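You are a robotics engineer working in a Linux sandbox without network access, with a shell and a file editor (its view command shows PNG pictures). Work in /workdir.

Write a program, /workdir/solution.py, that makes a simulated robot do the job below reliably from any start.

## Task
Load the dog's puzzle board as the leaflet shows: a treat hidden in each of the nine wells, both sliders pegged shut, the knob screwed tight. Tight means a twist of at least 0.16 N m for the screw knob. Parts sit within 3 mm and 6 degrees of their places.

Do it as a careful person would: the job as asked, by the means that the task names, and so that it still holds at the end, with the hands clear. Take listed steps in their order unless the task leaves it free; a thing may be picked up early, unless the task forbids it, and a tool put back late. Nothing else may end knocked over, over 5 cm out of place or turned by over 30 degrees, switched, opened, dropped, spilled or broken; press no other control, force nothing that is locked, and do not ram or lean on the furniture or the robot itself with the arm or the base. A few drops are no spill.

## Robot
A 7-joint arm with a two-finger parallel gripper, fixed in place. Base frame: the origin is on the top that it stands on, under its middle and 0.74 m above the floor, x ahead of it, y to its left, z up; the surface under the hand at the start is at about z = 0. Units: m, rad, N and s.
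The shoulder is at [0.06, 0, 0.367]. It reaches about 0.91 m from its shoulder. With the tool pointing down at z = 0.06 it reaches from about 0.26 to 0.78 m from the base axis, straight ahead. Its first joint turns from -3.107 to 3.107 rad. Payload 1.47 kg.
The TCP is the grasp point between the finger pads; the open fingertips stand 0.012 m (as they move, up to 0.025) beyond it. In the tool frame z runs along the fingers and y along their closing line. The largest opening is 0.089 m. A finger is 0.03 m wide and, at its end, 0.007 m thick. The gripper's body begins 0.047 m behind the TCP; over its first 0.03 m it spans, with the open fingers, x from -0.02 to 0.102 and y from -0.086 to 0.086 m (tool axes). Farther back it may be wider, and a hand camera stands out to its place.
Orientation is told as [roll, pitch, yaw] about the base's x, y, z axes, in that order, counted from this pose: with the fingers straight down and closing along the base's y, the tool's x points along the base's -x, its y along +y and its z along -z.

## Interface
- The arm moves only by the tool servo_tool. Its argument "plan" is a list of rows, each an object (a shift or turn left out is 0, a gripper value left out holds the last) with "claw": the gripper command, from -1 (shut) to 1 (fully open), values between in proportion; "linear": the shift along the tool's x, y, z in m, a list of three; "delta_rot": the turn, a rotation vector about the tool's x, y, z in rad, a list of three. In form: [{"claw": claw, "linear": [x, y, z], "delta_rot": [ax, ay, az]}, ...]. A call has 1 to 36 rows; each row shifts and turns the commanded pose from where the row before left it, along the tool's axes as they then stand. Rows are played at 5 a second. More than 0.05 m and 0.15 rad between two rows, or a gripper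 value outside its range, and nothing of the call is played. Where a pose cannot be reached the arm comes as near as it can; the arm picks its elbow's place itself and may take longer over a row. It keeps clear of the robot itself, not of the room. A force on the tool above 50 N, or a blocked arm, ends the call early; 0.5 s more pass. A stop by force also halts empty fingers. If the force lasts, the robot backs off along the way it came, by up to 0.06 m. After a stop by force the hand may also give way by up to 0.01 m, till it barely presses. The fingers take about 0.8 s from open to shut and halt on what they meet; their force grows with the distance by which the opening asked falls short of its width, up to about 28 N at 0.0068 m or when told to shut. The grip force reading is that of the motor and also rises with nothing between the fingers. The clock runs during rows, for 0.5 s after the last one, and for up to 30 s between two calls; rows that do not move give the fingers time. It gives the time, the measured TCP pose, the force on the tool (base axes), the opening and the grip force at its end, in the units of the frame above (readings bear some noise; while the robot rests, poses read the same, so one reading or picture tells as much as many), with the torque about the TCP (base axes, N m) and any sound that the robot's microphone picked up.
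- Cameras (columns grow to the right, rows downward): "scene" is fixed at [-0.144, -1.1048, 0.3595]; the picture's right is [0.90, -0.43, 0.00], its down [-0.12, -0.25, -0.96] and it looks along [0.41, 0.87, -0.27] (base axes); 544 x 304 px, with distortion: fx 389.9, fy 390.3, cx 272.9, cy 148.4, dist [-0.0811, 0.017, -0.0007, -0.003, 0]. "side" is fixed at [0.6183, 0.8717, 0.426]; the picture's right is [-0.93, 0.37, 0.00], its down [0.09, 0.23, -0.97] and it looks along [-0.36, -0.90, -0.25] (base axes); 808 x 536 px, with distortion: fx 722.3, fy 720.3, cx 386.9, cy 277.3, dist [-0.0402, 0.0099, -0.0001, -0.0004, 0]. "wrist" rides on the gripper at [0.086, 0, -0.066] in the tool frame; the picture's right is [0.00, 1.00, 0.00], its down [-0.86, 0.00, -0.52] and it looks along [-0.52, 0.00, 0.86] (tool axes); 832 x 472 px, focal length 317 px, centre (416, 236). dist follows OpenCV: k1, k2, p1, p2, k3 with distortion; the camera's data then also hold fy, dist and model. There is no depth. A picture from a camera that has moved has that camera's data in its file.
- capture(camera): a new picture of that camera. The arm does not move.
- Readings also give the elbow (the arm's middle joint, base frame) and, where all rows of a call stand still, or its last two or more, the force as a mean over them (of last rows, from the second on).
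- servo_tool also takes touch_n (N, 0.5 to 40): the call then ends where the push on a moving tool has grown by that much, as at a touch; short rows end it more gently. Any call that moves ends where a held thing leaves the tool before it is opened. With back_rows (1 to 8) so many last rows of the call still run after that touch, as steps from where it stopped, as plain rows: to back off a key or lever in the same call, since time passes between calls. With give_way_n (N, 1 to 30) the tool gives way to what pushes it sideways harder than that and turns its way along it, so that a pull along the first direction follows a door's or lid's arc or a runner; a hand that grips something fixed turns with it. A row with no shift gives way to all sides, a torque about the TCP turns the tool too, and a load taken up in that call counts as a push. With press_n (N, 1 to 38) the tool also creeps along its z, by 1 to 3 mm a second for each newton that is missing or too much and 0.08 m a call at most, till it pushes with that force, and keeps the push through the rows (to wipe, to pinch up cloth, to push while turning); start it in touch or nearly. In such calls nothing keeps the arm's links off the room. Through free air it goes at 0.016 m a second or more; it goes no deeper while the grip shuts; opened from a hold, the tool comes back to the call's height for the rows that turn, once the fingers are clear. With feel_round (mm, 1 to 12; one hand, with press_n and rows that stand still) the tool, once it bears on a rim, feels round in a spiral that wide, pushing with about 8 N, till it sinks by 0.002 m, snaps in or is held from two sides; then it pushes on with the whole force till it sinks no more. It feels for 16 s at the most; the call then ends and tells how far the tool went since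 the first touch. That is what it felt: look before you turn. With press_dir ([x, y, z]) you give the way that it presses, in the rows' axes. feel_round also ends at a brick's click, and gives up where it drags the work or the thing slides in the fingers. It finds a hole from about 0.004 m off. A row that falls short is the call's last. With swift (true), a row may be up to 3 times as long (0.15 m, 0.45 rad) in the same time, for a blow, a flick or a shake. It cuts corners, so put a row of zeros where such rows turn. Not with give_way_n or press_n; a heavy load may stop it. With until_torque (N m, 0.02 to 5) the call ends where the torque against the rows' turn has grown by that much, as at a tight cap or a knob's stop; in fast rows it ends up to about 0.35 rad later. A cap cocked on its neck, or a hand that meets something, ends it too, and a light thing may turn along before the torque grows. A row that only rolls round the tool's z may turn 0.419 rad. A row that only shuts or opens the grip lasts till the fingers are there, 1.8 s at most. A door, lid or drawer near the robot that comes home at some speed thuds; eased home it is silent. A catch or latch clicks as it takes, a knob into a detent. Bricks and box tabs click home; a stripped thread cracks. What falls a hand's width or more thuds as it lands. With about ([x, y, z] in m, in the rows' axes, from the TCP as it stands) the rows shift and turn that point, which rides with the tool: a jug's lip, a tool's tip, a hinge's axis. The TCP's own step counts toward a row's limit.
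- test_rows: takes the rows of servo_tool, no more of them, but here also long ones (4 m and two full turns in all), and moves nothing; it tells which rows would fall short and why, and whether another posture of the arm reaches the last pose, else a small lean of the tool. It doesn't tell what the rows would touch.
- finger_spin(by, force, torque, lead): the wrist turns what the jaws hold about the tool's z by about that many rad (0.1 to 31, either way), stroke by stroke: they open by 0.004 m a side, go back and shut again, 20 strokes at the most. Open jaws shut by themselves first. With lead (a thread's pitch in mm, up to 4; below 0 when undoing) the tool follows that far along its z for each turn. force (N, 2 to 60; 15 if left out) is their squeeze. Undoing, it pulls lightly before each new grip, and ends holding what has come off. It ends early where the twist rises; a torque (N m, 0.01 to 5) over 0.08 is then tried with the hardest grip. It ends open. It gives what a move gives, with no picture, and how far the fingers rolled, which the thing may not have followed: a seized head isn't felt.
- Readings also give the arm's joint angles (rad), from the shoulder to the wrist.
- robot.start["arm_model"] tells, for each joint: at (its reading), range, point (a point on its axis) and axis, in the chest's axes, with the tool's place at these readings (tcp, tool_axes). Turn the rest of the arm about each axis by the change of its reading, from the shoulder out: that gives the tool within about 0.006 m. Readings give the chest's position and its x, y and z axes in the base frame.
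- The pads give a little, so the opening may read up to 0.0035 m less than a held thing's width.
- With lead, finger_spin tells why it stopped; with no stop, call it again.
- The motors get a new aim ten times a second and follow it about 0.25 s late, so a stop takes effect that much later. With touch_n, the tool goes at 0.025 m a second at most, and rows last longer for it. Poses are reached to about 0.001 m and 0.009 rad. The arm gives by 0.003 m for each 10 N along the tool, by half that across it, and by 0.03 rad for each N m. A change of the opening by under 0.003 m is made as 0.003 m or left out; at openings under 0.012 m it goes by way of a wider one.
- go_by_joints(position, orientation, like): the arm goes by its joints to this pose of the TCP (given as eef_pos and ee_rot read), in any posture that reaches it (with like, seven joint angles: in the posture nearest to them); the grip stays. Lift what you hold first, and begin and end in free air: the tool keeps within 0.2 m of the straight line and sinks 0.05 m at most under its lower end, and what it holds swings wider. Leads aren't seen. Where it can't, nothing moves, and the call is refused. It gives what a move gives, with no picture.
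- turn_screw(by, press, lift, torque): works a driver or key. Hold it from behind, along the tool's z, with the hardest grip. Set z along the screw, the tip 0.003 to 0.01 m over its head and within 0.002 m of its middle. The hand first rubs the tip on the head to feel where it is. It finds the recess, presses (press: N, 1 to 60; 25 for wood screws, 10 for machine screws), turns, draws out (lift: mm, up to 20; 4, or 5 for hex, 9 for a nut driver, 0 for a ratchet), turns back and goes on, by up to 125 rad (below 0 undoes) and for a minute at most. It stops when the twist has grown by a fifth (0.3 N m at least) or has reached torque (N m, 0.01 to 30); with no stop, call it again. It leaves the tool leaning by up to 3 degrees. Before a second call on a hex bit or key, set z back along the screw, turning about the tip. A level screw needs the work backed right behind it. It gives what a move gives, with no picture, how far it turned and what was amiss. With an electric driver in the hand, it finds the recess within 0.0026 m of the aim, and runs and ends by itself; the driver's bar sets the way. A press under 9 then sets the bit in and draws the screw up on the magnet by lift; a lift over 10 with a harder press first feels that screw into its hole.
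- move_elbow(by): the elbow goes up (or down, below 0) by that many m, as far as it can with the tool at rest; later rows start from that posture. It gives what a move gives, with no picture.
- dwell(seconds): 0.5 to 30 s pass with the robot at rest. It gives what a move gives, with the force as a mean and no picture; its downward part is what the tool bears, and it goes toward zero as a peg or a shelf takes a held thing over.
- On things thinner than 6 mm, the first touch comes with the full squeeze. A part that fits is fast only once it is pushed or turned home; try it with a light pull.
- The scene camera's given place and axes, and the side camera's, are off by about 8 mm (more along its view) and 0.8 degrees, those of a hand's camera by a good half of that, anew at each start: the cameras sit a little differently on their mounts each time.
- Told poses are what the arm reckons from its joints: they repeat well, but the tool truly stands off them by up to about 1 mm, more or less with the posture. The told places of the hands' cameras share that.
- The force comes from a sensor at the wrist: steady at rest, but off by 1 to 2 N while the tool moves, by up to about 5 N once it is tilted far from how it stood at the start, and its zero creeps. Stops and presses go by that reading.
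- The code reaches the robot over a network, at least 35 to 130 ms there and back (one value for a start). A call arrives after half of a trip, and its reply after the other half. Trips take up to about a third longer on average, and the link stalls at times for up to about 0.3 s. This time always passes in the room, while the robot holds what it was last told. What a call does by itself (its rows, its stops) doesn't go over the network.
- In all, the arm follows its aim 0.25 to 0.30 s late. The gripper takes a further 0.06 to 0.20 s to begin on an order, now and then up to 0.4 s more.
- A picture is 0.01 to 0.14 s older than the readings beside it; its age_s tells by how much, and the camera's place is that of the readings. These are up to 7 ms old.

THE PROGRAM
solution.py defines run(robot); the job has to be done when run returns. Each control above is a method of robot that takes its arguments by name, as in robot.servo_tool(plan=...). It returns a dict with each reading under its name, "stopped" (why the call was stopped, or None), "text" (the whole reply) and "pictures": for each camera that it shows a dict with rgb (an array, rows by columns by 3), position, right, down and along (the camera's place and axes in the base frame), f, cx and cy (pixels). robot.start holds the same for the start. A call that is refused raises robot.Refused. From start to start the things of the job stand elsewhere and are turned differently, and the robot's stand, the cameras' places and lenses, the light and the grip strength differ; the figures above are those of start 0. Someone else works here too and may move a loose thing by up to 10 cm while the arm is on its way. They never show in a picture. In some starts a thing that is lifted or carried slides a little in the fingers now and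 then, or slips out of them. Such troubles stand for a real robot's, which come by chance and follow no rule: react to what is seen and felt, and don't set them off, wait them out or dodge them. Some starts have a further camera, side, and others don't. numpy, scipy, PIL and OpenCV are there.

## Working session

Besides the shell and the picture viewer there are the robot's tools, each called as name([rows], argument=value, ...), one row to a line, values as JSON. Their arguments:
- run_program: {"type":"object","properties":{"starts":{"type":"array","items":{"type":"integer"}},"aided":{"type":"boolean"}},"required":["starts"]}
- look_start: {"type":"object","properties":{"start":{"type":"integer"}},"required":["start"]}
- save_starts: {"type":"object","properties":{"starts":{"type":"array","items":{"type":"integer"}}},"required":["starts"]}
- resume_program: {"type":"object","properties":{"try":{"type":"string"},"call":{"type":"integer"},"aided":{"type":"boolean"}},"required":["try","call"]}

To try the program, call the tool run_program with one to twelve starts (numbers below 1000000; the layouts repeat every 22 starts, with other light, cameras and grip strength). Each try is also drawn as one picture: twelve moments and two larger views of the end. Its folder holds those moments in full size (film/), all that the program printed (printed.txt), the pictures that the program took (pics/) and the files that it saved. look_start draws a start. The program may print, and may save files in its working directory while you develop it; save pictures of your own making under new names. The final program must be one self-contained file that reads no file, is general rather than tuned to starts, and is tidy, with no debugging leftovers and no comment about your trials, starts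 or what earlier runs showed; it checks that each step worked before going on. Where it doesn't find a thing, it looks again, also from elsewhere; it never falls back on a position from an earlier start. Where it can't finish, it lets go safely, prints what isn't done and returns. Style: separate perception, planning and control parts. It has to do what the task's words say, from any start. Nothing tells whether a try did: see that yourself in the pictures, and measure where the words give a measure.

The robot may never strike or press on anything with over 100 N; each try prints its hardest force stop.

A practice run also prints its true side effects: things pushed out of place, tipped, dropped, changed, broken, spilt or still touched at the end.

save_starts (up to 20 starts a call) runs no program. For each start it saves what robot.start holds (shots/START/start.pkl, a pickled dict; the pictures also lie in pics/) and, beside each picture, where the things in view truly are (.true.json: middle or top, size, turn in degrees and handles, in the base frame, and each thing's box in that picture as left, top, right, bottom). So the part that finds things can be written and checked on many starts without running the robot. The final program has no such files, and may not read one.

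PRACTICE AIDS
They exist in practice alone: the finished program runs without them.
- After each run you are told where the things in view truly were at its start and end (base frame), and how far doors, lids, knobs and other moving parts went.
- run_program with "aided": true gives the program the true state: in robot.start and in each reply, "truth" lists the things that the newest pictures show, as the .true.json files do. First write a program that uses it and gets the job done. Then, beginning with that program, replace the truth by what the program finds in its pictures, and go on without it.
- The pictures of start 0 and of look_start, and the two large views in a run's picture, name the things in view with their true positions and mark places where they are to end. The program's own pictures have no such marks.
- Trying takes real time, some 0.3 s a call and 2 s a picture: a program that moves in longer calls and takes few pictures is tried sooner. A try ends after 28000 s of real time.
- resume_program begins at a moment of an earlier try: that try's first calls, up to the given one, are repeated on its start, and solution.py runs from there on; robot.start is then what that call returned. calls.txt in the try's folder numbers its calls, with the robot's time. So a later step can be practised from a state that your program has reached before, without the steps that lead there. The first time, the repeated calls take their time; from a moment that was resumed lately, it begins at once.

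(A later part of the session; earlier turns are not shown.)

```bash
cd /workdir && sed -n 291,530p src/i_job.py
```

```text
        self.check_load()
        pose = arm.tool @ load.held
        print('  set down', pose[:3, 3], round(np.degrees(tilt_of(pose))), 'lean', hand_angles(arm.tool)[1], (arm.tool - place)[2, 3] * 1e3)  #DBG
        self.let_go(-arm.tool[:3, 2])
        if tilt_of(pose) < 0.1:
            scene.loose.append(Thing(load.kind, levelled(pose)))
        else:
            self.lose(load.kind, pose[:3, 3])

    def aim_at(self, seat):
        """Hovers over the seat and measures the board and the load. Gives the part's pose over the seat, at z = 0."""
        scene, load, board = self.scene, self.load, self.scene.board
        height = shift(z=max(seat.rim, RAIL_TOP) + 0.014)
        for _ in range(5):
            yaw = best_turn(seat, board, load.held, load.opening, scene.obstacles())
            if yaw is None or not self.travel(board @ seat.entry(0) @ turn(z=yaw) @ height @ inverse(load.held)):
                raise Setback(f"no way to the place of the {seat.name}")
            view, board = self.observe()
            if board is None:
                self.refind_board()
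                board = scene.board
                continue
            print('  aim', board[:3, 3], round(np.degrees(yaw_of(board)), 2), 'swivel', round(swivel(view.tool), 2), self.arm.reply['joint angles'])  #DBG
            entry = board @ seat.entry(0) @ turn(z=yaw)
            error = inverse(entry @ height) @ view.tool @ load.held
            if norm(error[:3, 3]) < 0.007 and norm(rotvec(error)) < 0.06:
                return board, entry
        raise Setback(f"the {seat.name} won't come over its place")

    def put(self, seat):
        """Brings the load into its seat and lets go of it there."""
        arm, load = self.arm, self.load
        board, entry = self.aim_at(seat)
        if seat.kind is TREAT:
            grip = inverse(board @ seat.entry(0)) @ entry @ inverse(load.held)
            goal = entry @ shift(z=release_height(seat, board, grip, load.opening)) @ inverse(load.held)
            arm.settle(raised(goal, 0.006))
            arm.line(goal, 0.003, touch_n=4)
            self.check_load()
            print('  down', (arm.tool - goal)[:3, 3] * 1e3, bool(arm.stopped))  #DBG
            if arm.tool[2, 3] > goal[2, 3] + 0.003:
                self.withdraw("the treat met the rim of its well")
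        else:
            self.insert(seat, entry)
        if seat.slide:
            self.slide_shut(seat, board)
        if seat.kind is KNOB:
            self.start_thread()
        else:
            self.let_go()

    def withdraw(self, reason):
        self.arm.line(raised(self.arm.tool, 0.035), 0.004, touch_n=15)
        self.check_load()
        raise Setback(reason)

    def insert(self, seat, entry):
        """Lowers the load to the bottom of its seat, feeling for the opening where it meets the rim."""
        arm, load = self.arm, self.load
        bottom = entry @ shift(z=seat.floor + (THREAD_LENGTH if seat.kind is KNOB else 0.0)) @ inverse(load.held)
        arm.settle(entry @ shift(z=seat.rim + 0.003) @ inverse(load.held))
        arm.line(raised(bottom, -0.001), 0.002, touch_n=6)
        for tries_left in (2, 1, 0):
            self.check_load()
            print('  down', (arm.tool - bottom)[:3, 3] * 1e3, arm.stopped and arm.stopped[:70], arm.force)  #DBG
            if arm.tool[2, 3] < bottom[2, 3] + 0.0016:
                return
            if tries_left:
                arm.feel(8, 0.003)
        self.withdraw(f"the {seat.name} didn't go in")

    def slide_shut(self, seat, board):
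        """Runs a slider along its channel, just off the floor, to its place under the rails."""
        arm, along = self.arm, board[:3, 1]
        start = arm.tool
        for lift in (0.0006, 0.0006, 0.0, 0.001, 0.0006, 0.0):
            left = (board @ seat.home() - arm.tool @ self.load.held)[:3, 3] @ along
            print('  slide', round(left * 1e3, 1), arm.force)  #DBG
            if abs(left) < 0.0013:
                return
            begin = raised(arm.tool, start[2, 3] + lift - arm.tool[2, 3])
            arm.follow(straight(begin, shift(*(along * left)) @ begin, 0.004), touch_n=10)
            self.check_load()
        arm.line(start, 0.004)
        self.withdraw("the slider didn't run shut")

    def start_thread(self):
        """Turns the knob under a light press until a light pull shows that its thread has caught."""
        arm = self.arm
        first = arm.tool
        for _ in range(3):
            arm.roll(2.0, 0.14, press_n=4)
            self.check_load()
            seated = arm.tool
            arm.line(raised(seated, 0.004), 0.001, touch_n=4)
            print('  thread', (seated - first)[:3, 3] * 1e3, (arm.tool - seated)[:3, 3] * 1e3, arm.stopped and arm.stopped[:70])  #DBG
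            caught = arm.stopped and arm.tool[2, 3] < seated[2, 3] + 0.002
            if caught:
                opening, self.load = self.load.opening + 0.012, None
                arm.jaws(opening)
            arm.roll(-rotvec(inverse(first) @ arm.tool)[2], 0.14)
            if caught:
                return
            arm.line(raised(first, -0.001), 0.001, touch_n=5)
        self.withdraw("the knob's thread didn't catch")

    def tighten(self):
        """Spins the knob between the open fingers down, and tries the twist that it then bears."""
        arm = self.arm
        for _ in range(8):
            arm.spin(12.0, TWIST_ASKED)
            print('  spun', arm.tool[:3, 3], arm.reply['fingers rolled'], arm.stopped)  #DBG
            if not arm.stopped:
                continue
            arm.jaws(0.0)
            if abs(arm.opening - KNOB.widths[0]) > 0.004:
                break
            start, idle = arm.tool, arm.reply["wrist_torque"][2]
            arm.roll(0.3, 0.015, until_torque=TWIST_ASKED)
            print('  twist', rotvec(inverse(start) @ arm.tool)[2], idle, arm.reply['wrist_torque'], arm.stopped)  #DBG
            if arm.stopped and "torque" in arm.stopped:
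                arm.jaws(KNOB.widths[0] + 0.012)
                arm.line(raised(arm.tool, HOVER + 0.005), 0.02)
                return True
        arm.jaws(KNOB.widths[0] + 0.012)
        arm.line(raised(arm.tool, HOVER + 0.005), 0.02)
        return False


# =============================================================================
# The job
# =============================================================================

ATTEMPTS = 16


class Job(Handler):
    def grips(self, kind, plan):
        """The grips that plan finds on the loose things of a kind; things and grips that have failed come later."""
        found = []
        for thing in self.scene.parts(kind):
            grips = plan(thing)
            first = thing.misses % max(len(grips), 1)
            found += (grips[first:] + grips[:first])[:4]
        return sorted(found, key=lambda grip: grip.cost + 2 * grip.thing.misses - 10 * grip.thing.stray)

    def fetch(self, seat):
        """Takes a part for a seat. One that can't go there in one grip is set down on the table instead."""
        scene, kind = self.scene, seat.kind
        strays = [thing for thing in scene.parts(kind) if thing.stray]

        def direct(thing):
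            usable = tilt_of(thing.pose) < 0.1 and (thing.stray or not strays)
            return grips_for(thing, seat, scene.board, scene.obstacles(thing)) if usable else []

        def by_table(thing):
            return regrips_for(thing, scene.obstacles(thing, carved=True)) if thing.stray or not strays else []

        if not self.take(self.grips(kind, direct)):
            if not self.take(self.grips(kind, by_table)):
                self.stand_off()
                raise Setback(f"no way to a {kind.name}")
            self.set_down()

    def fill(self, seat):
        """One attempt to fill a seat, or a step toward that."""
        scene = self.scene
        if self.load and (self.load.misses > 1 or self.load.kind is not seat.kind):
            self.set_down()
        if self.lost or not (self.load or scene.parts(seat.kind)):
            kind, self.lost = self.lost or seat.kind, None
            return self.search(kind)
        if not self.load:
            self.fetch(seat)
        if not self.load:
            return
        self.load.misses += 1
        self.put(seat)
        scene.filled.append(seat)
        if seat.kind is KNOB and not self.tighten():
            print('SETBACK not tight')  #DBG
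        if not self.confirm(seat):
            self.strike_off(seat)
            raise Setback(f"the {seat.name} isn't in its place")

    def strike_off(self, seat):
        self.scene.filled.remove(seat)
        self.lose(seat.kind, apply(self.scene.board, (seat.x, seat.y, 0)))

    def inspect(self):
        """Looks the loaded board over and strikes off what isn't in its place. Tells whether all is."""
        scene = self.scene
        doubtful = [seat for seat in scene.filled if seat.kind is not TREAT]
        for swivelled in (0.0, 1.5):
            view, board = self.look_at(apply(scene.board, (0, 0, BOARD_TOP)), 0.24, swivelled)
            doubtful = [seat for seat in doubtful if board is None or not scene.shows_filled(view, board, seat)]
            if not doubtful:
                break
        for seat in doubtful:
            if not self.confirm(seat):
                self.strike_off(seat)
        return len(scene.filled) == len(SEATS)

    def work(self):
        """Takes the steps in the leaflet's order. Tells whether the job is done."""
        attempts = Counter()
        while True:
            seat = next((seat for seat in SEATS if seat not in self.scene.filled), None)
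            step = "survey" if self.arm.calibration is None else seat
            attempts[step] += 1
            if attempts[step] > ATTEMPTS:
                return False
            print(getattr(step, 'name', step), getattr(step, 'x', ''))  #DBG
            try:
                if step == "survey":
                    self.survey()
                elif seat:
                    self.fill(seat)
                elif self.inspect():
                    return True
            except (Setback, self.arm.robot.Refused) as setback:
                print(f"Setback: {setback}.")

    def clear_off(self):
        """Lets go of what is held and takes the hand away."""
        for action in (lambda: self.load and self.set_down(), self.stand_off):
            try:
                action()
            except (Setback, self.arm.robot.Refused) as setback:
                print(f"Setback: {setback}.")


def run(robot):
    job = Job(robot)
    done = job.work()
    job.clear_off()
    missing = [seat.name for seat in SEATS if seat not in job.scene.filled]
    print("Done: the board is loaded." if done else f"Not done: {', '.join(missing) or 'the last check'}.")
```

run_program(starts=[2,4], aided=true)

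```text
start 2: the program ran to its end; ended at 600 s after 366 calls; force stops 0; side effects: none; picture: runs/016_start2/film.png
truly, at the start (base frame, m): puzzle board middle [0.245, -0.262, 0.031], turned -109.0 degrees; liver treat middle [0.194, 0.093, 0.012], turned -108.0 degrees; liver treat middle [0.188, 0.047, 0.012], turned -91.0 degrees; liver treat middle [0.183, 0.002, 0.012], turned -97.0 degrees; liver treat middle [0.239, 0.088, 0.012], turned -103.0 degrees; liver treat middle [0.234, 0.042, 0.012], turned -86.0 degrees; liver treat middle [0.228, -0.004, 0.012], turned -92.0 degrees; liver treat middle [0.285, 0.082, 0.012], turned -98.0 degrees; liver treat middle [0.279, 0.036, 0.012], turned -104.0 degrees; liver treat middle [0.274, -0.009, 0.012], turned -87.0 degrees; cover cup middle [0.393, -0.49, 0.024], turned 8.0 degrees; cover cup middle [0.413, -0.568, 0.024], turned -7.0 degrees; cover cup middle [0.486, -0.521, 0.024], turned -2.0 degrees; bone block middle [0.268, -0.504, 0.013], turned -101.0 degrees; bone block middle [0.293, -0.605, 0.013], turned -86.0 degrees; slider lid middle [0.19, -0.495, 0.016], turned -98.0 degrees
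truly, at the end (base frame, m): puzzle board middle [0.244, -0.262, 0.031], turned -109.0 degrees; liver treat middle [0.306, -0.282, 0.029], turned -139.0 degrees; liver treat middle [0.327, -0.222, 0.029], turned -123.0 degrees; liver treat middle [0.286, -0.344, 0.029], turned -155.0 degrees; liver treat middle [0.194, -0.198, 0.018], turned -140.0 degrees; liver treat middle [0.228, -0.294, 0.026], turned -154.0 degrees; liver treat middle [0.165, -0.283, 0.018], turned -155.0 degrees; liver treat middle [0.232, -0.389, 0.016], turned -155.0 degrees; liver treat middle [0.314, -0.153, 0.016], turned -124.0 degrees; liver treat middle [0.252, -0.225, 0.026], turned -139.0 degrees; cover cup middle [0.327, -0.222, 0.05], turned 32.0 degrees; cover cup middle [0.307, -0.283, 0.05], turned 16.0 degrees; cover cup middle [0.286, -0.343, 0.05], turned -4.0 degrees; bone block middle [0.194, -0.197, 0.042], turned -109.0 degrees; bone block middle [0.166, -0.283, 0.042], turned -108.0 degrees; slider lid middle [0.233, -0.391, 0.043], turned -19.0 degrees
[366 p70] Done: the board is loaded.
real 825 cpu 27

start 4: the program ran to its end; ended at 461 s after 384 calls; force stops 0; side effects: none; picture: runs/016_start4/film.png
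truly, at the start (base frame, m): puzzle board middle [0.275, -0.067, 0.031], turned -100.0 degrees; liver treat middle [0.184, 0.294, 0.012], turned -117.0 degrees; liver treat middle [0.171, 0.249, 0.012], turned -100.0 degrees; liver treat middle [0.158, 0.205, 0.012], turned -106.0 degrees; liver treat middle [0.228, 0.281, 0.012], turned -112.0 degrees; liver treat middle [0.215, 0.236, 0.012], turned -95.0 degrees; liver treat middle [0.202, 0.192, 0.012], turned -101.0 degrees; liver treat middle [0.272, 0.268, 0.012], turned -107.0 degrees; liver treat middle [0.259, 0.223, 0.012], turned -113.0 degrees; liver treat middle [0.246, 0.179, 0.012], turned -96.0 degrees; cover cup middle [0.385, -0.297, 0.024], turned -7.0 degrees; cover cup middle [0.347, -0.372, 0.024], turned 4.0 degrees; cover cup middle [0.485, -0.373, 0.024], turned 37.0 degrees; bone block middle [0.27, -0.305, 0.013], turned -66.0 degrees; bone block middle [0.269, -0.407, 0.013], turned -96.0 degrees; slider lid middle [0.069, -0.203, 0.016], turned -123.0 degrees
truly, at the end (base frame, m): puzzle board middle [0.275, -0.067, 0.031], turned -100.0 degrees; liver treat middle [0.278, -0.031, 0.026], turned 169.0 degrees; liver treat middle [0.282, -0.196, 0.016], turned 141.0 degrees; liver treat middle [0.329, -0.142, 0.029], turned -117.0 degrees; liver treat middle [0.218, -0.012, 0.018], turned 167.0 degrees; liver treat middle [0.327, 0.051, 0.016], turned -175.0 degrees; liver treat middle [0.339, -0.079, 0.029], turned -101.0 degrees; liver treat middle [0.265, -0.102, 0.026], turned 154.0 degrees; liver treat middle [0.2, -0.1, 0.018], turned 135.0 degrees; liver treat middle [0.352, -0.016, 0.029], turned 170.0 degrees; cover cup middle [0.385, -0.297, 0.024], turned -7.0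 degrees; cover cup middle [0.347, -0.372, 0.024], turned 4.0 degrees; cover cup middle [0.485, -0.373, 0.024], turned 37.0 degrees; bone block middle [0.27, -0.305, 0.013], turned -66.0 degrees; bone block middle [0.269, -0.407, 0.013], turned -96.0 degrees; slider lid middle [0.283, -0.197, 0.043], turned -10.0 degrees
[56 p13] Setback: the treat lies otherwise than it seemed.
[91 p20] Setback: the treat lies otherwise than it seemed.
[161 p33] Setback: the treat lies otherwise than it seemed.
[252 p49] Setback: row 8 steps farther than a row can; nothing moved.
[254 p49] Setback: row 8 steps farther than a row can; nothing moved.
[270 p51] Setback: row 16 steps farther than a row can; nothing moved.
[272 p51] Setback: row 16 steps farther than a row can; nothing moved.
[288 p53] Setback: row 16 steps farther than a row can; nothing moved.
[384 p66] Not done: bar, knob, block, block, cup, cup, cup.
real 547 cpu 32
```

```bash
cd /workdir && cat runs/016_start2/log.txt | cut -c1-200; echo ======; cat runs/016_start4/log.txt | cut -c1-200
```

```text
[0 p-1] survey 
[21 p6] calibrated [ 3.781 -3.421 -2.261] [1.014 1.    1.014] [1.595 0.544 1.337 0.649 0.775 0.803]
[21 p6] loose [3, 2, 1, 2, 2, 1, 9]
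[21 p6] treat under a slider -0.126
[24 p7]   take [0.28  0.037 0.004] off 0.6 0 swivel/lean -0.41 -0.0 [-0.087, -0.058, 0.318, 3.098, 0.206, 0.098, 0.271]
[27 p7]   gripped 0.0148 27.6 [-0.448 -0.621  0.189]
[31 p8]    held treat 1.0 [-0.693  0.001  0.18 ] [ 0.005 -0.001  0.102]
[31 p8]   aim [ 0.245 -0.261 -0.   ] -108.75 swivel -0.05 [-0.569, 0.082, 0.028, 2.859, -0.012, 0.206, 0.058]
[33 p8]   down [-0.755 -0.659  0.148] False
[36 p9]    well 1.37 0.0
[36 p9] treat under a slider 0.126
[39 p10]   take [0.285 0.083 0.004] off 0.9 8 swivel/lean -0.32 0.0 [-0.072, -0.019, 0.443, 3.046, 0.063, 0.113, 0.278]
[42 p10]   gripped 0.0148 28.1 [-0.154  0.112  0.2  ]
[46 p11]    held treat 0.83 [ 2.083 -0.006  0.483] [-0.01  -0.004  0.951]
[46 p11]   aim [ 0.244 -0.261 -0.001] -108.74 swivel 0.04 [-1.058, 0.356, -0.084, 2.402, 0.072, 0.387, -0.093]
[50 p11]   down [ 0.802  0.257 -0.105] False
[53 p12]    well 1.45 0.0
[53 p12] treat under the bar -0.036
[56 p13]   take [ 0.274 -0.009  0.004] off 0.6 4 swivel/lean 0.16 0.0 [-0.227, -0.072, 0.262, 3.126, 0.195, 0.084, -0.278]
[59 p13]   gripped 0.0148 27.8 [ 0.532  0.077 -0.046]
[63 p14]    held treat 0.83 [-0.108 -0.     0.086] [0.    0.002 0.049]
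[63 p14]   aim [ 0.244 -0.261 -0.001] -108.74 swivel 0.01 [-0.538, 0.08, -0.3, 2.864, 0.098, 0.197, -0.075]
[65 p14]   down [0.298 0.54  0.051] False
[68 p15]    well 1.47 0.0
[68 p15] treat under the bar 0.036
[71 p16]   take [0.234 0.042 0.004] off 0.6 2 swivel/lean -0.19 -0.15 [0.223, -0.133, 0.007, 3.119, 0.093, 0.304, 0.098]
[74 p16]   gripped 0.0148 27.6 [ 0.423 -0.047 -0.   ]
[78 p17]    held treat 0.79 [ 0.104 -0.01   0.281] [ 0.036 -0.002  0.234]
[78 p17]   aim [ 0.244 -0.261 -0.   ] -108.74 swivel -0.06 [-0.492, 0.262, -0.51, 2.571, 0.291, 0.508, -0.155]
[81 p17]   down [-0.416  0.372  0.024] False
[84 p18]    well 1.35 0.0
[84 p18] treat under a block -0.045
[87 p19]   take [0.239 0.088 0.004] off 0.2 2 swivel/lean -0.72 -0.15 [0.499, -0.082, -0.059, 3.065, 0.328, 0.288, 0.393]
[90 p19]   gripped 0.0148 28.1 [ 0.296 -0.341 -0.101]
[94 p20]    held treat 0.96 [ 0.157 -0.025  0.171] [-0.002 -0.099  0.639]
[94 p20]   aim [ 0.244 -0.261 -0.   ] -108.72 swivel 0.12 [-0.166, 0.009, -0.796, 2.922, -0.017, 0.36, -0.098]
[96 p20]   down [ 0.075 -0.053 -0.17 ] False
[99 p21]    well 1.34 0.0
[99 p21] treat under a block 0.045
[102 p22]   take [ 0.228 -0.004  0.004] off 0.3 3 swivel/lean 0.04 -0.15 [0.368, -0.173, -0.532, 3.14, -0.379, 0.323, 0.201]
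[105 p22]   gripped 0.0148 28.4 [-0.562  0.036  0.511]
[110 p23]    held treat 0.96 [-0.024 -0.014  0.203] [-0.002 -0.094  0.604]
[110 p23]   aim [ 0.244 -0.261 -0.   ] -108.74 swivel 0.1 [-0.852, 0.155, -0.332, 2.705, 0.093, 0.442, -0.152]
[113 p23]   down [-0.185  1.437 -1.125] False
[116 p24]    well 1.39 0.0
[116 p24] treat under a cup -0.064
[119 p25]   take [0.188 0.048 0.004] off 0.8 2 swivel/lean -0.39 -0.3 [0.023, -0.136, 0.291, 3.124, 0.335, 0.452, 0.047]
[122 p25]   gripped 0.0148 27.9 [-0.561  0.591  0.027]
[126 p26]    held treat 0.96 [-0.147  0.     0.259] [-0.024  0.002 -0.007]
[126 p26]   aim [ 0.244 -0.261 -0.   ] -108.76 swivel 0.1 [-0.585, 0.333, -0.089, 2.398, 0.005, 0.71, -0.094]
[128 p26]   down [-0.063  0.483  0.202] False
[131 p27]    well 2.04 0.0
[131 p27] treat under a cup 0.0
[134 p28]   take [0.193 0.094 0.004] off 1.1 4 swivel/lean -0.85 -0.3 [0.126, -0.103, 0.396, 3.074, 0.602, 0.456, 0.194]
[137 p28]   gripped 0.0151 28.2 [-0.081 -0.228 -0.273]
[141 p29]    held treat 0.88 [ 1.394 -0.018  0.401] [-0.023 -0.096  0.306]
[141 p29]   aim [ 0.244 -0.261 -0.   ] -108.71 swivel 0.0 [-0.66, 0.403, -0.19, 2.292, 0.119, 0.759, -0.096]
[144 p29]   down [-0.106  0.125  0.866] False
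[147 p30]    well 1.97 0.0
[147 p30] treat under a cup 0.064
[150 p31]   take [0.182 0.002 0.004] off 1.2 1 swivel/lean -0.11 -0.55 [-0.199, 0.047, 0.157, 2.939, 0.04, 0.703, 0.024]
[153 p31]   gripped 0.0148 27.7 [-0.281 -0.014  0.314]
[157 p32]    held treat 0.96 [-0.164 -0.034  0.107] [-0.029 -0.156  0.251]
[157 p32]   aim [ 0.244 -0.261 -0.   ] -108.71 swivel -0.12 [-0.806, 0.675, -0.239, 1.848, 0.206, 1.194, -0.054]
[159 p32]   down [ 0.489  0.773 -0.522] False
[162 p33]    well 2.2 0.0
[162 p33] slider -0.126
[165 p34]   take [ 0.197 -0.562 -0.   ] off 0.6 1 swivel/lean 0.01 -0.0 [-1.073, 0.74, -0.288, 1.758, 0.316, 0.691, -0.215]
[168 p34]   gripped 0.016 28.1 [-0.197  0.092  0.51 ]
[172 p35]    held slider 0.94 [-0.507  0.058  0.396] [ 0.032  0.003 -0.084]
[172 p35]   aim [ 0.244 -0.261 -0.   ] -108.78 swivel 0.25 [-0.492, -0.093, -0.112, 3.04, -0.051, 0.195, -0.223]
[175 p35]   down [-0.249  0.309 -0.196] stopped in row 8: the force on the tool changed by as much as was aske [ 0.2 -0.2  0.4]
[175 p35]   slide 56.5 [ 0.2 -0.2  0.4]
[176 p35]   slide -0.3 [ 0.4 -0.4 -0.4]
[179 p36]    seat slider [1.   0.76 0.98 1.02 0.15]
[179 p36] slider 0.126
[182 p37]   take [ 0.189 -0.494 -0.   ] off 0.6 0 swivel/lean -0.4 0.0 [-0.904, 0.592, -0.407, 2.056, 0.428, 0.569, 0.098]
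[185 p37]   gripped 0.016 27.7 [ 0.441 -0.161  0.88 ]
[189 p38]    held slider 1.0 [-0.337  0.114  0.268] [ 0.004 -0.023 -0.068]
[189 p38]   aim [ 0.244 -0.262 -0.001] -108.73 swivel 0.93 [-1.0, 0.265, -0.232, 2.538, 0.169, 0.349, -1.056]
[193 p38]   down [ 0.499 -0.103 -0.631] None [0.1 0.4 2.9]
[193 p38]   slide 55.6 [0.1 0.4 2.9]
[194 p38]   slide -0.3 [-0.3 -0.1 -0.1]
[197 p39]    seat slider [1.   0.75 0.98 0.88 0.1 ]
[197 p39] peg -0.126
[200 p40]   take [ 0.152 -0.629 -0.   ] off 0.5 0 swivel/lean -0.0 0.0 [-1.127, 0.89, -0.403, 1.443, 0.407, 0.89, -0.223]
[203 p40]   gripped 0.016 27.7 [-0.144 -0.049  0.889]
[207 p41]    held peg 0.86 [-0.209 -0.291  0.506] [ 0.154 -0.005 -0.308]
[207 p41]   aim [ 0.244 -0.261 -0.   ] -108.75 swivel -0.02 [-0.365, -0.148, -0.237, 2.981, -0.126, 0.305, 0.106]
[209 p41]   down [ 0.737 -0.319  0.37 ] stopped in row 12: the force on the tool changed by as much as was ask [ 0.  -0.5  0.2]
[212 p42]    seat peg [0.94 1.   1.   0.22 0.  ]
[212 p42] peg 0.126
[215 p43]   take [ 0.107 -0.68  -0.   ] off 0.3 0 swivel/lean 0.07 -0.0 [-1.26, 1.068, -0.414, 1.112, 0.415, 1.04, -0.255]
[218 p43]   gripped 0.016 27.6 [-0.151  0.715  0.959]
[222 p44]    held peg 0.67 [-0.487  1.042  0.231] [ 0.084  0.031 -0.116]
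[222 p44]   aim [ 0.244 -0.261 -0.   ] -108.76 swivel 0.63 [-0.862, 0.237, -0.33, 2.484, 0.18, 0.442, -0.759]
[225 p44]   down [ 0.309 -0.578  0.334] None [-1.2 -0.2  3.3]
[228 p45]    seat peg [0.91 1.   1.   0.33 0.  ]
[228 p45] bar 0.0
[231 p46]   take [ 0.378 -0.003 -0.   ] off 1.1 0 swivel/lean 1.27 -0.0 [-0.246, 0.204, 0.18, 2.775, -0.239, 0.173, -1.098]
[234 p46]   gripped 0.0361 28.0 [ 0.017 -0.133  0.226]
[238 p47]    held bar 0.86 [-0.416  0.069  0.239] [ 0.002  0.082 -0.02 ]
[238 p47]   aim [ 0.245 -0.261 -0.   ] -108.73 swivel -0.93 [-0.323, 0.058, -0.614, 2.794, 0.101, 0.3, 0.855]
[240 p47]   down [ 0.083 -0.295  0.003] stopped in row 16: the force on the tool changed by as much as was ask [-0.1 -0.3  1.8]
[243 p48]    seat bar [0.85 1.   1.   0.18 0.  ]
[243 p48] knob 0.0
[246 p49]   take [ 0.345 -0.688 -0.   ] off 1.0 0 swivel/lean 0.02 0.26 [-1.042, 1.134, -0.22, 1.124, 0.307, 0.651, -0.175]
[249 p49]   gripped 0.0288 27.6 [-0.751  0.748  0.845]
[253 p50]    held knob 1.0 [-0.561  0.128  0.609] [-0.058 -0.015  0.055]
[255 p50]   set down [ 0.07  -0.469 -0.001] 0 lean 0.26300050207884684 -0.4474961971354767
[257 p50] knob 0.0
[260 p51]   take [ 0.07 -0.47 -0.  ] off 0.7 0 swivel/lean -0.0 -0.01 [-1.187, 0.522, -0.337, 2.21, 0.374, 0.469, -0.267]
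[263 p51]   gripped 0.0288 27.9 [0.052 0.437 0.638]
[267 p52]    held knob 1.0 [-0.518  0.083  0.568] [-0.104 -0.061 -0.11 ]
[267 p52]   aim [ 0.244 -0.261 -0.   ] -108.74 swivel 0.11 [-0.717, 0.045, -0.237, 2.794, 0.052, 0.305, -0.152]
[269 p52]   down [-0.436  0.401  0.457] stopped in row 6: the force on the tool changed by as much as was aske [ 1.7 -0.6 -3.4]
[271 p52]   thread [ 1.2 -0.7 -0.4] [-0.1  0.   0. ] stopped in row 2: the force on the tool changed by as much as was aske
[274 p52]   spun [ 0.241 -0.261  0.087] 12.008 None
[275 p52]   spun [ 0.241 -0.261  0.086] 12.008 None
[276 p52]   spun [ 0.241 -0.261  0.086] 11.345 the twist at the wrist rose to the torque asked for
[278 p52]   twist 0.015998200064853058 -0.01 [-0.01, 0.03, -0.23] stopped in row 3: the torque grew by the amount asked; the commanded pose is now the measured one
[281 p53]    seat knob [0.97 1.   0.76 0.31 0.  ]
[281 p53] block -0.045
[284 p54]   take [ 0.267 -0.504 -0.   ] off 1.5 0 swivel/lean 1.0 -0.0 [-0.92, 0.67, -0.274, 1.909, 0.302, 0.604, -1.208]
[287 p54]   gripped 0.0608 27.6 [0.461 0.722 0.893]
[291 p55]    held block 0.95 [0.422 0.023 0.149] [-0.045 -0.015  0.468]
[291 p55]   aim [ 0.243 -0.262 -0.001] -108.71 swivel 0.65 [-0.639, -0.058, -0.389, 3.044, -0.159, 0.157, -0.545]
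[293 p55]   down [0.436 0.319 0.449] stopped in row 8: the force on the tool changed by as much as was aske [0.1 0.5 0.9]
[296 p56]    seat block [0.99 1.   0.98 0.28 0.25]
[296 p56] block 0.045
[299 p57]   take [ 0.292 -0.605  0.   ] off 0.3 0 swivel/lean -0.29 0.0 [-0.838, 1.011, -0.524, 1.358, 0.55, 0.918, 0.009]
[302 p57]   gripped 0.0347 27.8 [0.148 0.901 0.696]
[306 p58]    held block 0.81 [0.341 0.14  0.135] [0.001 0.093 0.016]
[306 p58]   aim [ 0.244 -0.261 -0.   ] -108.68 swivel -0.69 [-0.213, 0.15, -0.874, 2.827, 0.494, 0.241, 0.339]
[309 p58]   down [0.338 0.058 0.27 ] stopped in row 8: the force on the tool changed by as much as was aske [-0.8 -0.2  0.4]
[312 p59]    seat block [0.97 1.   0.99 0.44 0.16]
[312 p59] cup -0.064
[315 p60]   take [ 0.392 -0.49  -0.   ] off 3.4 0 swivel/lean -0.02 -0.0 [-0.543, 0.805, -0.525, 1.676, 0.525, 0.808, -0.298]
[318 p60]   gripped 0.016 27.7 [-0.659 -0.497  0.177]
[322 p61]    held cup 0.84 [0.191 0.261 0.283] [-0.007  0.005  0.348]
[322 p61]   aim [ 0.243 -0.262 -0.   ] -108.71 swivel 0.11 [-0.065, 0.127, -0.59, 2.695, 0.202, 0.34, -0.26]
[324 p61]   down [-0.127 -0.395  0.135] stopped in row 9: the force on the tool changed by as much as was aske [ 0.5  0.3 -0.2]
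[327 p62]    seat cup [0.99 1.   0.94 0.52 0.  ]
[327 p62] cup 0.0
[330 p63]   take [ 0.412 -0.568 -0.   ] off 0.5 0 swivel/lean 0.04 -0.0 [-0.71, 1.031, -0.485, 1.227, 0.494, 0.998, -0.279]
[333 p63]   gripped 0.0157 27.6 [ 0.662 -0.897 -0.832]
[337 p64]    held cup 0.85 [-0.195  0.199  0.357] [ 0.011  0.008 -0.496]
[337 p64]   aim [ 0.243 -0.262 -0.   ] -108.7 swivel 0.27 [-0.215, 0.213, -0.592, 2.592, 0.333, 0.387, -0.515]
[339 p64]   down [0.947 0.133 0.303] stopped in row 9: the force on the tool changed by as much as was aske [-0.4  0.4 -0.2]
[342 p65]    seat cup [0.89 1.   0.95 0.51 0.  ]
[342 p65] cup 0.064
[345 p66]   take [ 0.485 -0.521 -0.   ] off 0.7 0 swivel/lean 0.11 0.0 [-0.609, 1.04, -0.452, 1.197, 0.469, 1.004, -0.333]
[348 p66]   gripped 0.0157 28.1 [0.24  0.318 0.044]
[352 p67]    slid? 0.35 0.92
[352 p67]    held cup 0.92 [-1.456  0.161  7.835] [1.582 1.621 0.369]
[352 p67]   aim [ 0.244 -0.262  0.   ] -108.75 swivel 0.14 [-0.293, 0.325, -0.644, 2.452, 0.429, 0.463, -0.45]
[355 p68]    held cup 0.95 [-0.07   0.059  0.151] [0.02  0.037 0.176]
[355 p68]   aim [ 0.243 -0.261 -0.   ] -108.7 swivel 0.13 [-0.288, 0.278, -0.654, 2.485, 0.428, 0.433, -0.456]
[357 p68]   down [-0.45   0.27  -0.372] None [ 0.   0.1 -0.1]
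[360 p69]    seat cup [0.92 1.   0.95 0.37 0.  ]
[360 p69] None 
[363 p70]    seat slider [1.   0.42 0.97 1.61 0.26]
[363 p70]    seat slider [1.   0.74 0.98 1.6  0.09]
[363 p70]    seat peg [0.9  0.86 1.   0.49 0.  ]
[363 p70]    seat peg [0.86 1.   0.94 0.21 0.  ]
[363 p70]    seat bar [0.99 0.82 1.   0.19 0.07]
[363 p70]    seat knob [1.   1.   0.81 0.3  0.  ]
[363 p70]    seat block [1.   1.   0.81 0.14 0.24]
[363 p70]    seat block [1.   1.   0.88 0.38 0.02]
[363 p70]    seat cup [0.93 1.   0.95 0.79 0.  ]
[363 p70]    seat cup [1.   1.   0.97 0.35 0.  ]
[363 p70]    seat cup [1.   1.   0.96 0.27 0.  ]
[366 p70] Done: the board is loaded.
======
[0 p-1] survey 
[21 p6] calibrated [ 1.259  4.379 -3.941] [1.029 1.    0.943] [1.421 0.498 1.19  1.071 0.751 0.677]
[21 p6] loose [3, 2, 1, 2, 3, 1, 8]
[21 p6] treat under a slider -0.126
[24 p7]   take [0.214 0.235 0.004] off 0.3 4 swivel/lean 0.43 0.0 [0.532, 0.077, 0.414, 2.904, -0.154, 0.169, -0.33]
[27 p7]   gripped 0.0149 27.9 [ 0.654  0.543 -0.223]
[31 p8]    held treat 1.0 [-0.033  0.002  0.015] [-0.001 -0.    -0.145]
[31 p8]   aim [ 0.274 -0.067 -0.   ] -100.32 swivel -0.11 [0.077, 0.033, 0.11, 2.934, -0.014, 0.18, 0.115]
[35 p8]   down [ 0.135 -0.254 -0.708] False
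[38 p9]    well 1.44 0.0
[38 p9] treat under a slider 0.126
[41 p10]   take [0.171 0.248 0.004] off 0.7 7 swivel/lean 0.07 0.01 [0.485, 0.065, 0.59, 2.937, -0.276, 0.148, 0.127]
[44 p10]   gripped 0.0149 27.6 [ 0.159 -0.501 -0.573]
[48 p11]    held treat 0.88 [-0.201 -0.     0.203] [-0.011  0.     0.137]
[48 p11]   aim [ 0.274 -0.067 -0.   ] -100.28 swivel 0.02 [-0.771, 0.082, 0.045, 2.859, -0.04, 0.199, 0.01]
[50 p11]   down [-0.237 -0.035 -0.171] False
[53 p12]    well 1.52 0.0
[53 p12] treat under the bar -0.036
[56 p13]   take [0.258 0.222 0.004] off 1.7 18 swivel/lean -0.04 -0.0 [0.159, 0.147, 0.585, 2.834, -0.412, 0.199, 0.332]
[56 p13] Setback: the treat lies otherwise than it seemed.
[56 p13] treat under the bar -0.036
[59 p14]   take [0.183 0.292 0.004] off 0.8 3 swivel/lean -0.03 -0.0 [0.401, 0.208, 0.646, 2.761, -0.546, 0.251, 0.424]
[62 p14]   gripped 0.0149 28.1 [-0.05   0.02   0.477]
[66 p15]    held treat 0.87 [ 0.216 -0.     0.078] [0.    0.001 0.096]
[66 p15]   aim [ 0.274 -0.067 -0.   ] -100.33 swivel -0.03 [-0.44, -0.099, 0.405, 3.107, 0.286, 0.134, -0.145]
[68 p15]   down [-0.255 -0.029 -0.764] False
[71 p16]    well 1.45 0.0
[71 p16] treat under the bar 0.036
[74 p17]   take [0.271 0.267 0.004] off 0.2 1 swivel/lean 0.35 -0.01 [0.827, 0.201, 0.063, 2.704, -0.066, 0.244, -0.3]
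[77 p17]   gripped 0.0144 27.6 [-0.422  0.162  0.004]
[81 p18]    held treat 0.91 [-0.029  0.001  0.14 ] [0.    0.006 0.1  ]
[81 p18]   aim [ 0.274 -0.066 -0.   ] -100.35 swivel 0.02 [0.031, -0.086, -0.616, 3.074, -0.374, 0.145, 0.225]
[85 p18]   down [-0.038 -0.471 -0.268] False
[88 p19]    well 1.38 0.0
[88 p19] treat under a block -0.045
[91 p20]   take [0.245 0.178 0.004] off 0.5 35 swivel/lean -0.24 -0.3 [0.831, 0.152, -0.089, 2.719, 0.138, 0.567, 0.089]
[91 p20] Setback: the treat lies otherwise than it seemed.
[91 p20] treat under a block -0.045
[94 p21]   take [0.227 0.279 0.004] off 1.6 1 swivel/lean 0.14 -0.3 [1.04, 0.298, 0.012, 2.477, -0.066, 0.663, -0.07]
[97 p21]   gripped 0.0149 27.2 [ 0.426  0.009 -0.04 ]
[101 p22]    held treat 0.5 [-0.093  0.005  0.006] [-0.021 -0.    -0.068]
[101 p22]   aim [ 0.273 -0.067 -0.   ] -100.35 swivel -0.11 [0.335, -0.143, -0.489, 3.067, -0.11, 0.497, 0.147]
[105 p22]   down [0.152 0.463 0.177] False
[108 p23]    well 1.15 0.0
[108 p23] treat under a block 0.045
[111 p24]   take [0.258 0.222 0.004] off 0.5 4 swivel/lean 0.41 -0.15 [0.969, 0.157, -0.098, 2.724, -0.103, 0.405, -0.293]
[114 p24]   gripped 0.0149 27.8 [-0.078 -0.187  0.133]
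[118 p25]    held treat 0.75 [ 0.139 -0.016 -0.044] [-0.002  0.076  0.494]
[118 p25]   aim [ 0.274 -0.066 -0.   ] -100.33 swivel -0.08 [-0.096, -0.229, -0.73, 3.131, -0.483, 0.368, 0.365]
[122 p25]   down [-0.104 -0.194  0.673] False
[125 p26]    well 1.4 0.0
[125 p26] treat under a cup -0.064
[128 p27]   take [0.245 0.178 0.004] off 1.4 4 swivel/lean 0.75 -0.01 [1.148, 0.033, -0.356, 2.974, 0.066, 0.141, -0.799]
[131 p27]   gripped 0.0144 28.0 [ 0.332 -0.326  0.277]
[135 p28]    held treat 0.95 [-0.436 -0.     0.084] [-0.009  0.     0.064]
[135 p28]   aim [ 0.274 -0.066 -0.001] -100.3 swivel -0.13 [1.15, 0.182, -1.031, 2.845, 0.661, 0.253, -0.337]
[138 p28]   down [0.474 0.322 0.222] False
[141 p29]    well 1.55 0.0
[141 p29] treat under a cup 0.0
[144 p30]   take [0.2   0.191 0.004] off 0.9 5 swivel/lean -1.21 -0.0 [2.676, 0.316, -1.396, 2.95, 1.175, 0.34, 0.408]
[147 p30]   gripped 0.0144 27.9 [-0.215 -0.622 -0.548]
[151 p31]    held treat 0.96 [-0.317  0.001  0.225] [-0.012  0.     0.1  ]
[151 p31]   aim [ 0.273 -0.066 -0.   ] -100.33 swivel 0.1 [1.121, 0.311, -1.168, 2.81, 0.955, 0.354, -0.775]
[154 p31]   down [-0.304 -0.228 -0.022] False
[157 p32]    well 1.56 0.0
[157 p32] treat under a cup 0.064
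[161 p33]   take [0.156 0.203 0.004] off 8.9 11 swivel/lean -0.1 -0.55 [1.695, 0.401, -0.532, 2.478, 0.312, 0.897, -0.171]
[161 p33] Setback: the treat lies otherwise than it seemed.
[161 p33] treat under a cup 0.064
[164 p34]   take [0.156 0.205 0.004] off 2.5 2 swivel/lean -1.37 -0.31 [1.573, 0.038, -0.602, 2.93, 0.901, 0.41, 0.428]
[167 p34]   gripped 0.0149 28.1 [ 0.075 -0.512  0.349]
[172 p35]    held treat 0.65 [-0.302 -0.031  0.102] [-0.006 -0.144  0.462]
[172 p35]   aim [ 0.274 -0.066  0.   ] -100.36 swivel 0.05 [-0.161, 0.236, -0.302, 2.567, 0.106, 0.644, -0.119]
[176 p35]   down [ 0.461 -0.22  -0.22 ] False
[179 p36]    well 1.92 0.0
[179 p36] slider -0.126
[182 p37]   take [ 0.131 -0.373 -0.   ] off 1.0 1 swivel/lean -0.02 -0.0 [-0.742, 0.326, -0.559, 2.548, 0.494, 0.358, -0.34]
[185 p37]   gripped 0.0161 27.6 [-0.785 -0.023  0.287]
[189 p38]    held slider 0.89 [-0.325  0.381  0.351] [ 0.038 -0.008 -0.063]
[189 p38]   aim [ 0.274 -0.067 -0.   ] -100.3 swivel -0.73 [0.291, -0.145, -0.014, 3.112, -0.012, 0.173, 0.738]
[192 p38]   down [ 0.219  0.578 -0.352] stopped in row 9: the force on the tool changed by as much as was aske [ 0.  -0.1 -0.2]
[192 p38]   slide 55.9 [ 0.  -0.1 -0.2]
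[193 p38]   slide -0.2 [-0.1  0.  -0.1]
[196 p39]    seat slider [0.88 0.74 0.98 1.03 0.14]
[196 p39] slider 0.126
[199 p40]   take [ 0.069 -0.202 -0.   ] off 0.6 0 swivel/lean -0.63 -0.15 [-0.857, -0.143, -0.82, 3.058, -0.099, 0.321, 0.59]
[202 p40]   gripped 0.0161 27.9 [ 0.472 -0.263  0.233]
[206 p41]    held slider 0.97 [-0.191  0.238  0.506] [-0.017 -0.03   0.109]
[206 p41]   aim [ 0.274 -0.067  0.   ] -100.33 swivel 0.66 [-0.215, -0.037, -0.609, 2.906, -0.3, 0.403, -0.365]
[208 p41]   down [-0.532 -0.049  0.11 ] stopped in row 9: the force on the tool changed by as much as was aske [0.  0.2 0.1]
[208 p41]   slide 56.4 [0.  0.2 0.1]
[209 p41]   slide -0.3 [-0.7  1.6 -2. ]
[212 p42]    seat slider [1.   0.76 0.98 1.01 0.38]
[212 p42] peg -0.126
[215 p43]   take [ 0.106 -0.444 -0.   ] off 1.1 0 swivel/lean 0.11 -0.0 [-0.775, 0.443, -0.648, 2.306, 0.525, 0.536, -0.485]
[218 p43]   gripped 0.0161 28.1 [-0.459  0.207  0.5  ]
[222 p44]    held peg 0.9 [-0.83   1.043  0.161] [0.095 0.064 0.181]
[222 p44]   aim [ 0.274 -0.067 -0.   ] -100.3 swivel -0.16 [0.351, -0.211, -0.143, 3.046, -0.093, 0.312, 0.218]
[224 p44]   down [ 0.582 -0.005  0.042] stopped in row 12: the force on the tool changed by as much as was ask [-0.6 -0.3  0.1]
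[227 p45]    seat peg [0.84 1.   1.   0.36 0.  ]
[227 p45] peg 0.126
[230 p46]   take [ 0.214 -0.445 -0.   ] off 0.5 0 swivel/lean 0.07 -0.0 [-0.648, 0.492, -0.567, 2.21, 0.508, 0.567, -0.431]
[233 p46]   gripped 0.0156 27.9 [-0.573  0.399 -0.828]
[237 p47]    held peg 0.91 [-0.181  0.153  0.409] [0.13  0.029 0.007]
[237 p47]   aim [ 0.274 -0.067  0.   ] -100.29 swivel 0.35 [-0.293, -0.145, -0.572, 2.96, -0.264, 0.309, -0.171]
[239 p47]   down [-0.11  -0.544 14.221] stopped in row 5: the force on the tool changed by as much as was aske [-0.2 -0.1  0.1]
[240 p47]   down [ 0.09   0.456 -6.879] stopped in row 3: it sank and bears again, or is held from two sides;  [ 0.3 -0.8 -0.2]
[243 p48]    seat peg [0.84 1.   1.   0.14 0.  ]
[243 p48] bar 0.0
[246 p49]   take [0.38  0.234 0.   ] off 1.4 0 swivel/lean 1.02 0.0 [0.644, 0.337, -0.007, 2.512, 0.017, 0.29, -1.037]
[249 p49]   gripped 0.036 27.9 [0.018 0.698 0.102]
[252 p49] Setback: row 8 steps farther than a row can; nothing moved.
[252 p49] bar 0.0
[254 p49] Setback: row 8 steps farther than a row can; nothing moved.
[254 p49] bar 0.0
[257 p50]    held bar 0.92 [0.362 0.352 0.131] [0.005 0.017 0.023]
[259 p50]   set down [0.251 0.4   0.   ] 0 lean 0.0 0.46594277419661
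[264 p51]   take [0.251 0.4   0.   ] off 0.8 0 swivel/lean -0.0 0.0 [1.222, 0.436, -0.086, 2.335, 0.101, 0.372, -0.077]
[267 p51]   gripped 0.036 27.9 [ 0.375 -0.88   0.797]
[270 p51] Setback: row 16 steps farther than a row can; nothing moved.
[270 p51] bar 0.0
[272 p51] Setback: row 16 steps farther than a row can; nothing moved.
[272 p51] bar 0.0
[275 p52]    held bar 0.94 [-0.701  0.361 -0.016] [ 0.003 -0.017  0.001]
[277 p52]   set down [0.251 0.399 0.   ] 0 lean -0.004000017999875499 0.09492829546115314
[282 p53]   take [0.251 0.399 0.   ] off 0.3 0 swivel/lean -0.0 0.0 [1.203, 0.431, -0.068, 2.34, 0.086, 0.368, -0.065]
[285 p53]   gripped 0.036 28.3 [-0.523 -0.131  0.961]
[288 p53] Setback: row 16 steps farther than a row can; nothing moved.
[288 p53] bar 0.0
[290 p53] Setback: row 16 steps farther than a row can; nothing moved.
[290 p53] bar 0.0
[293 p54]    held bar 0.95 [ 0.312  0.339 -0.188] [ 0.005  0.006 -0.015]
[295 p54]   set down [0.251 0.401 0.   ] 0 lean -0.002000016000064 -0.17528580923394446
[303 p56] Setback: the bar wasn't seen where it had been.
[303 p56] bar 0.0
[309 p58] Setback: the bar wasn't seen where it had been.
[309 p58] bar 0.0
[312 p59]   take [0.25 0.4  0.  ] off 0.9 0 swivel/lean 0.0 0.0 [1.187, 0.436, -0.054, 2.334, 0.065, 0.37, -0.052]
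[315 p59]   gripped 0.036 27.8 [ 0.092 -0.53   0.076]
[318 p59] Setback: row 16 steps farther than a row can; nothing moved.
[318 p59] bar 0.0
[320 p59] Setback: row 16 steps farther than a row can; nothing moved.
[320 p59] bar 0.0
[323 p60]    held bar 0.97 [ 0.047  0.368 -0.195] [ 0.006 -0.035  0.088]
[325 p60]   set down [0.251 0.4   0.   ] 0 lean -0.001 -0.1534826238482577
[330 p61]   take [0.25 0.4  0.  ] off 0.4 0 swivel/lean -0.0 -0.0 [1.173, 0.435, -0.042, 2.334, 0.045, 0.375, -0.035]
[333 p61]   gripped 0.036 27.9 [-0.363  0.279  0.451]
[336 p61] Setback: row 16 steps farther than a row can; nothing moved.
[336 p61] bar 0.0
[338 p61] Setback: row 16 steps farther than a row can; nothing moved.
[338 p61] bar 0.0
[341 p62]    held bar 0.93 [-0.04   0.351 -0.116] [ 0.003  0.082 -0.092]
[343 p62]   set down [0.25  0.401 0.   ] 0 lean 0.0020000490008697624 0.15461907773410208
[348 p63]   take [0.25 0.4  0.  ] off 1.0 0 swivel/lean -0.0 -0.0 [1.157, 0.435, -0.024, 2.33, 0.028, 0.379, -0.019]
[351 p63]   gripped 0.036 27.5 [ 0.112 -0.703  0.098]
[354 p63] Setback: row 16 steps farther than a row can; nothing moved.
[354 p63] bar 0.0
[356 p63] Setback: row 16 steps farther than a row can; nothing moved.
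[356 p63] bar 0.0
[359 p64]    held bar 0.95 [ 0.396  0.357 -0.021] [ 0.003 -0.059 -0.036]
[361 p64]   set down [0.25 0.4  0.  ] 0 lean 0.0019999999999999996 0.27394267484647306
[366 p65]   take [0.25  0.401 0.   ] off 0.7 0 swivel/lean -0.0 -0.0 [1.138, 0.435, -0.009, 2.335, 0.009, 0.372, -0.007]
[369 p65]   gripped 0.036 27.5 [-0.409  0.097  0.683]
[372 p65] Setback: row 16 steps farther than a row can; nothing moved.
[372 p65] bar 0.0
[374 p65] Setback: row 16 steps farther than a row can; nothing moved.
[377 p66]    held bar 1.0 [-0.532  0.347 -0.209] [ 0.001 -0.026 -0.045]
[379 p66]   set down [0.251 0.4   0.   ] 0 lean 0.0030000059999740003 0.19931322671335253
[384 p66] Not done: bar, knob, block, block, cup, cup, cup.
```

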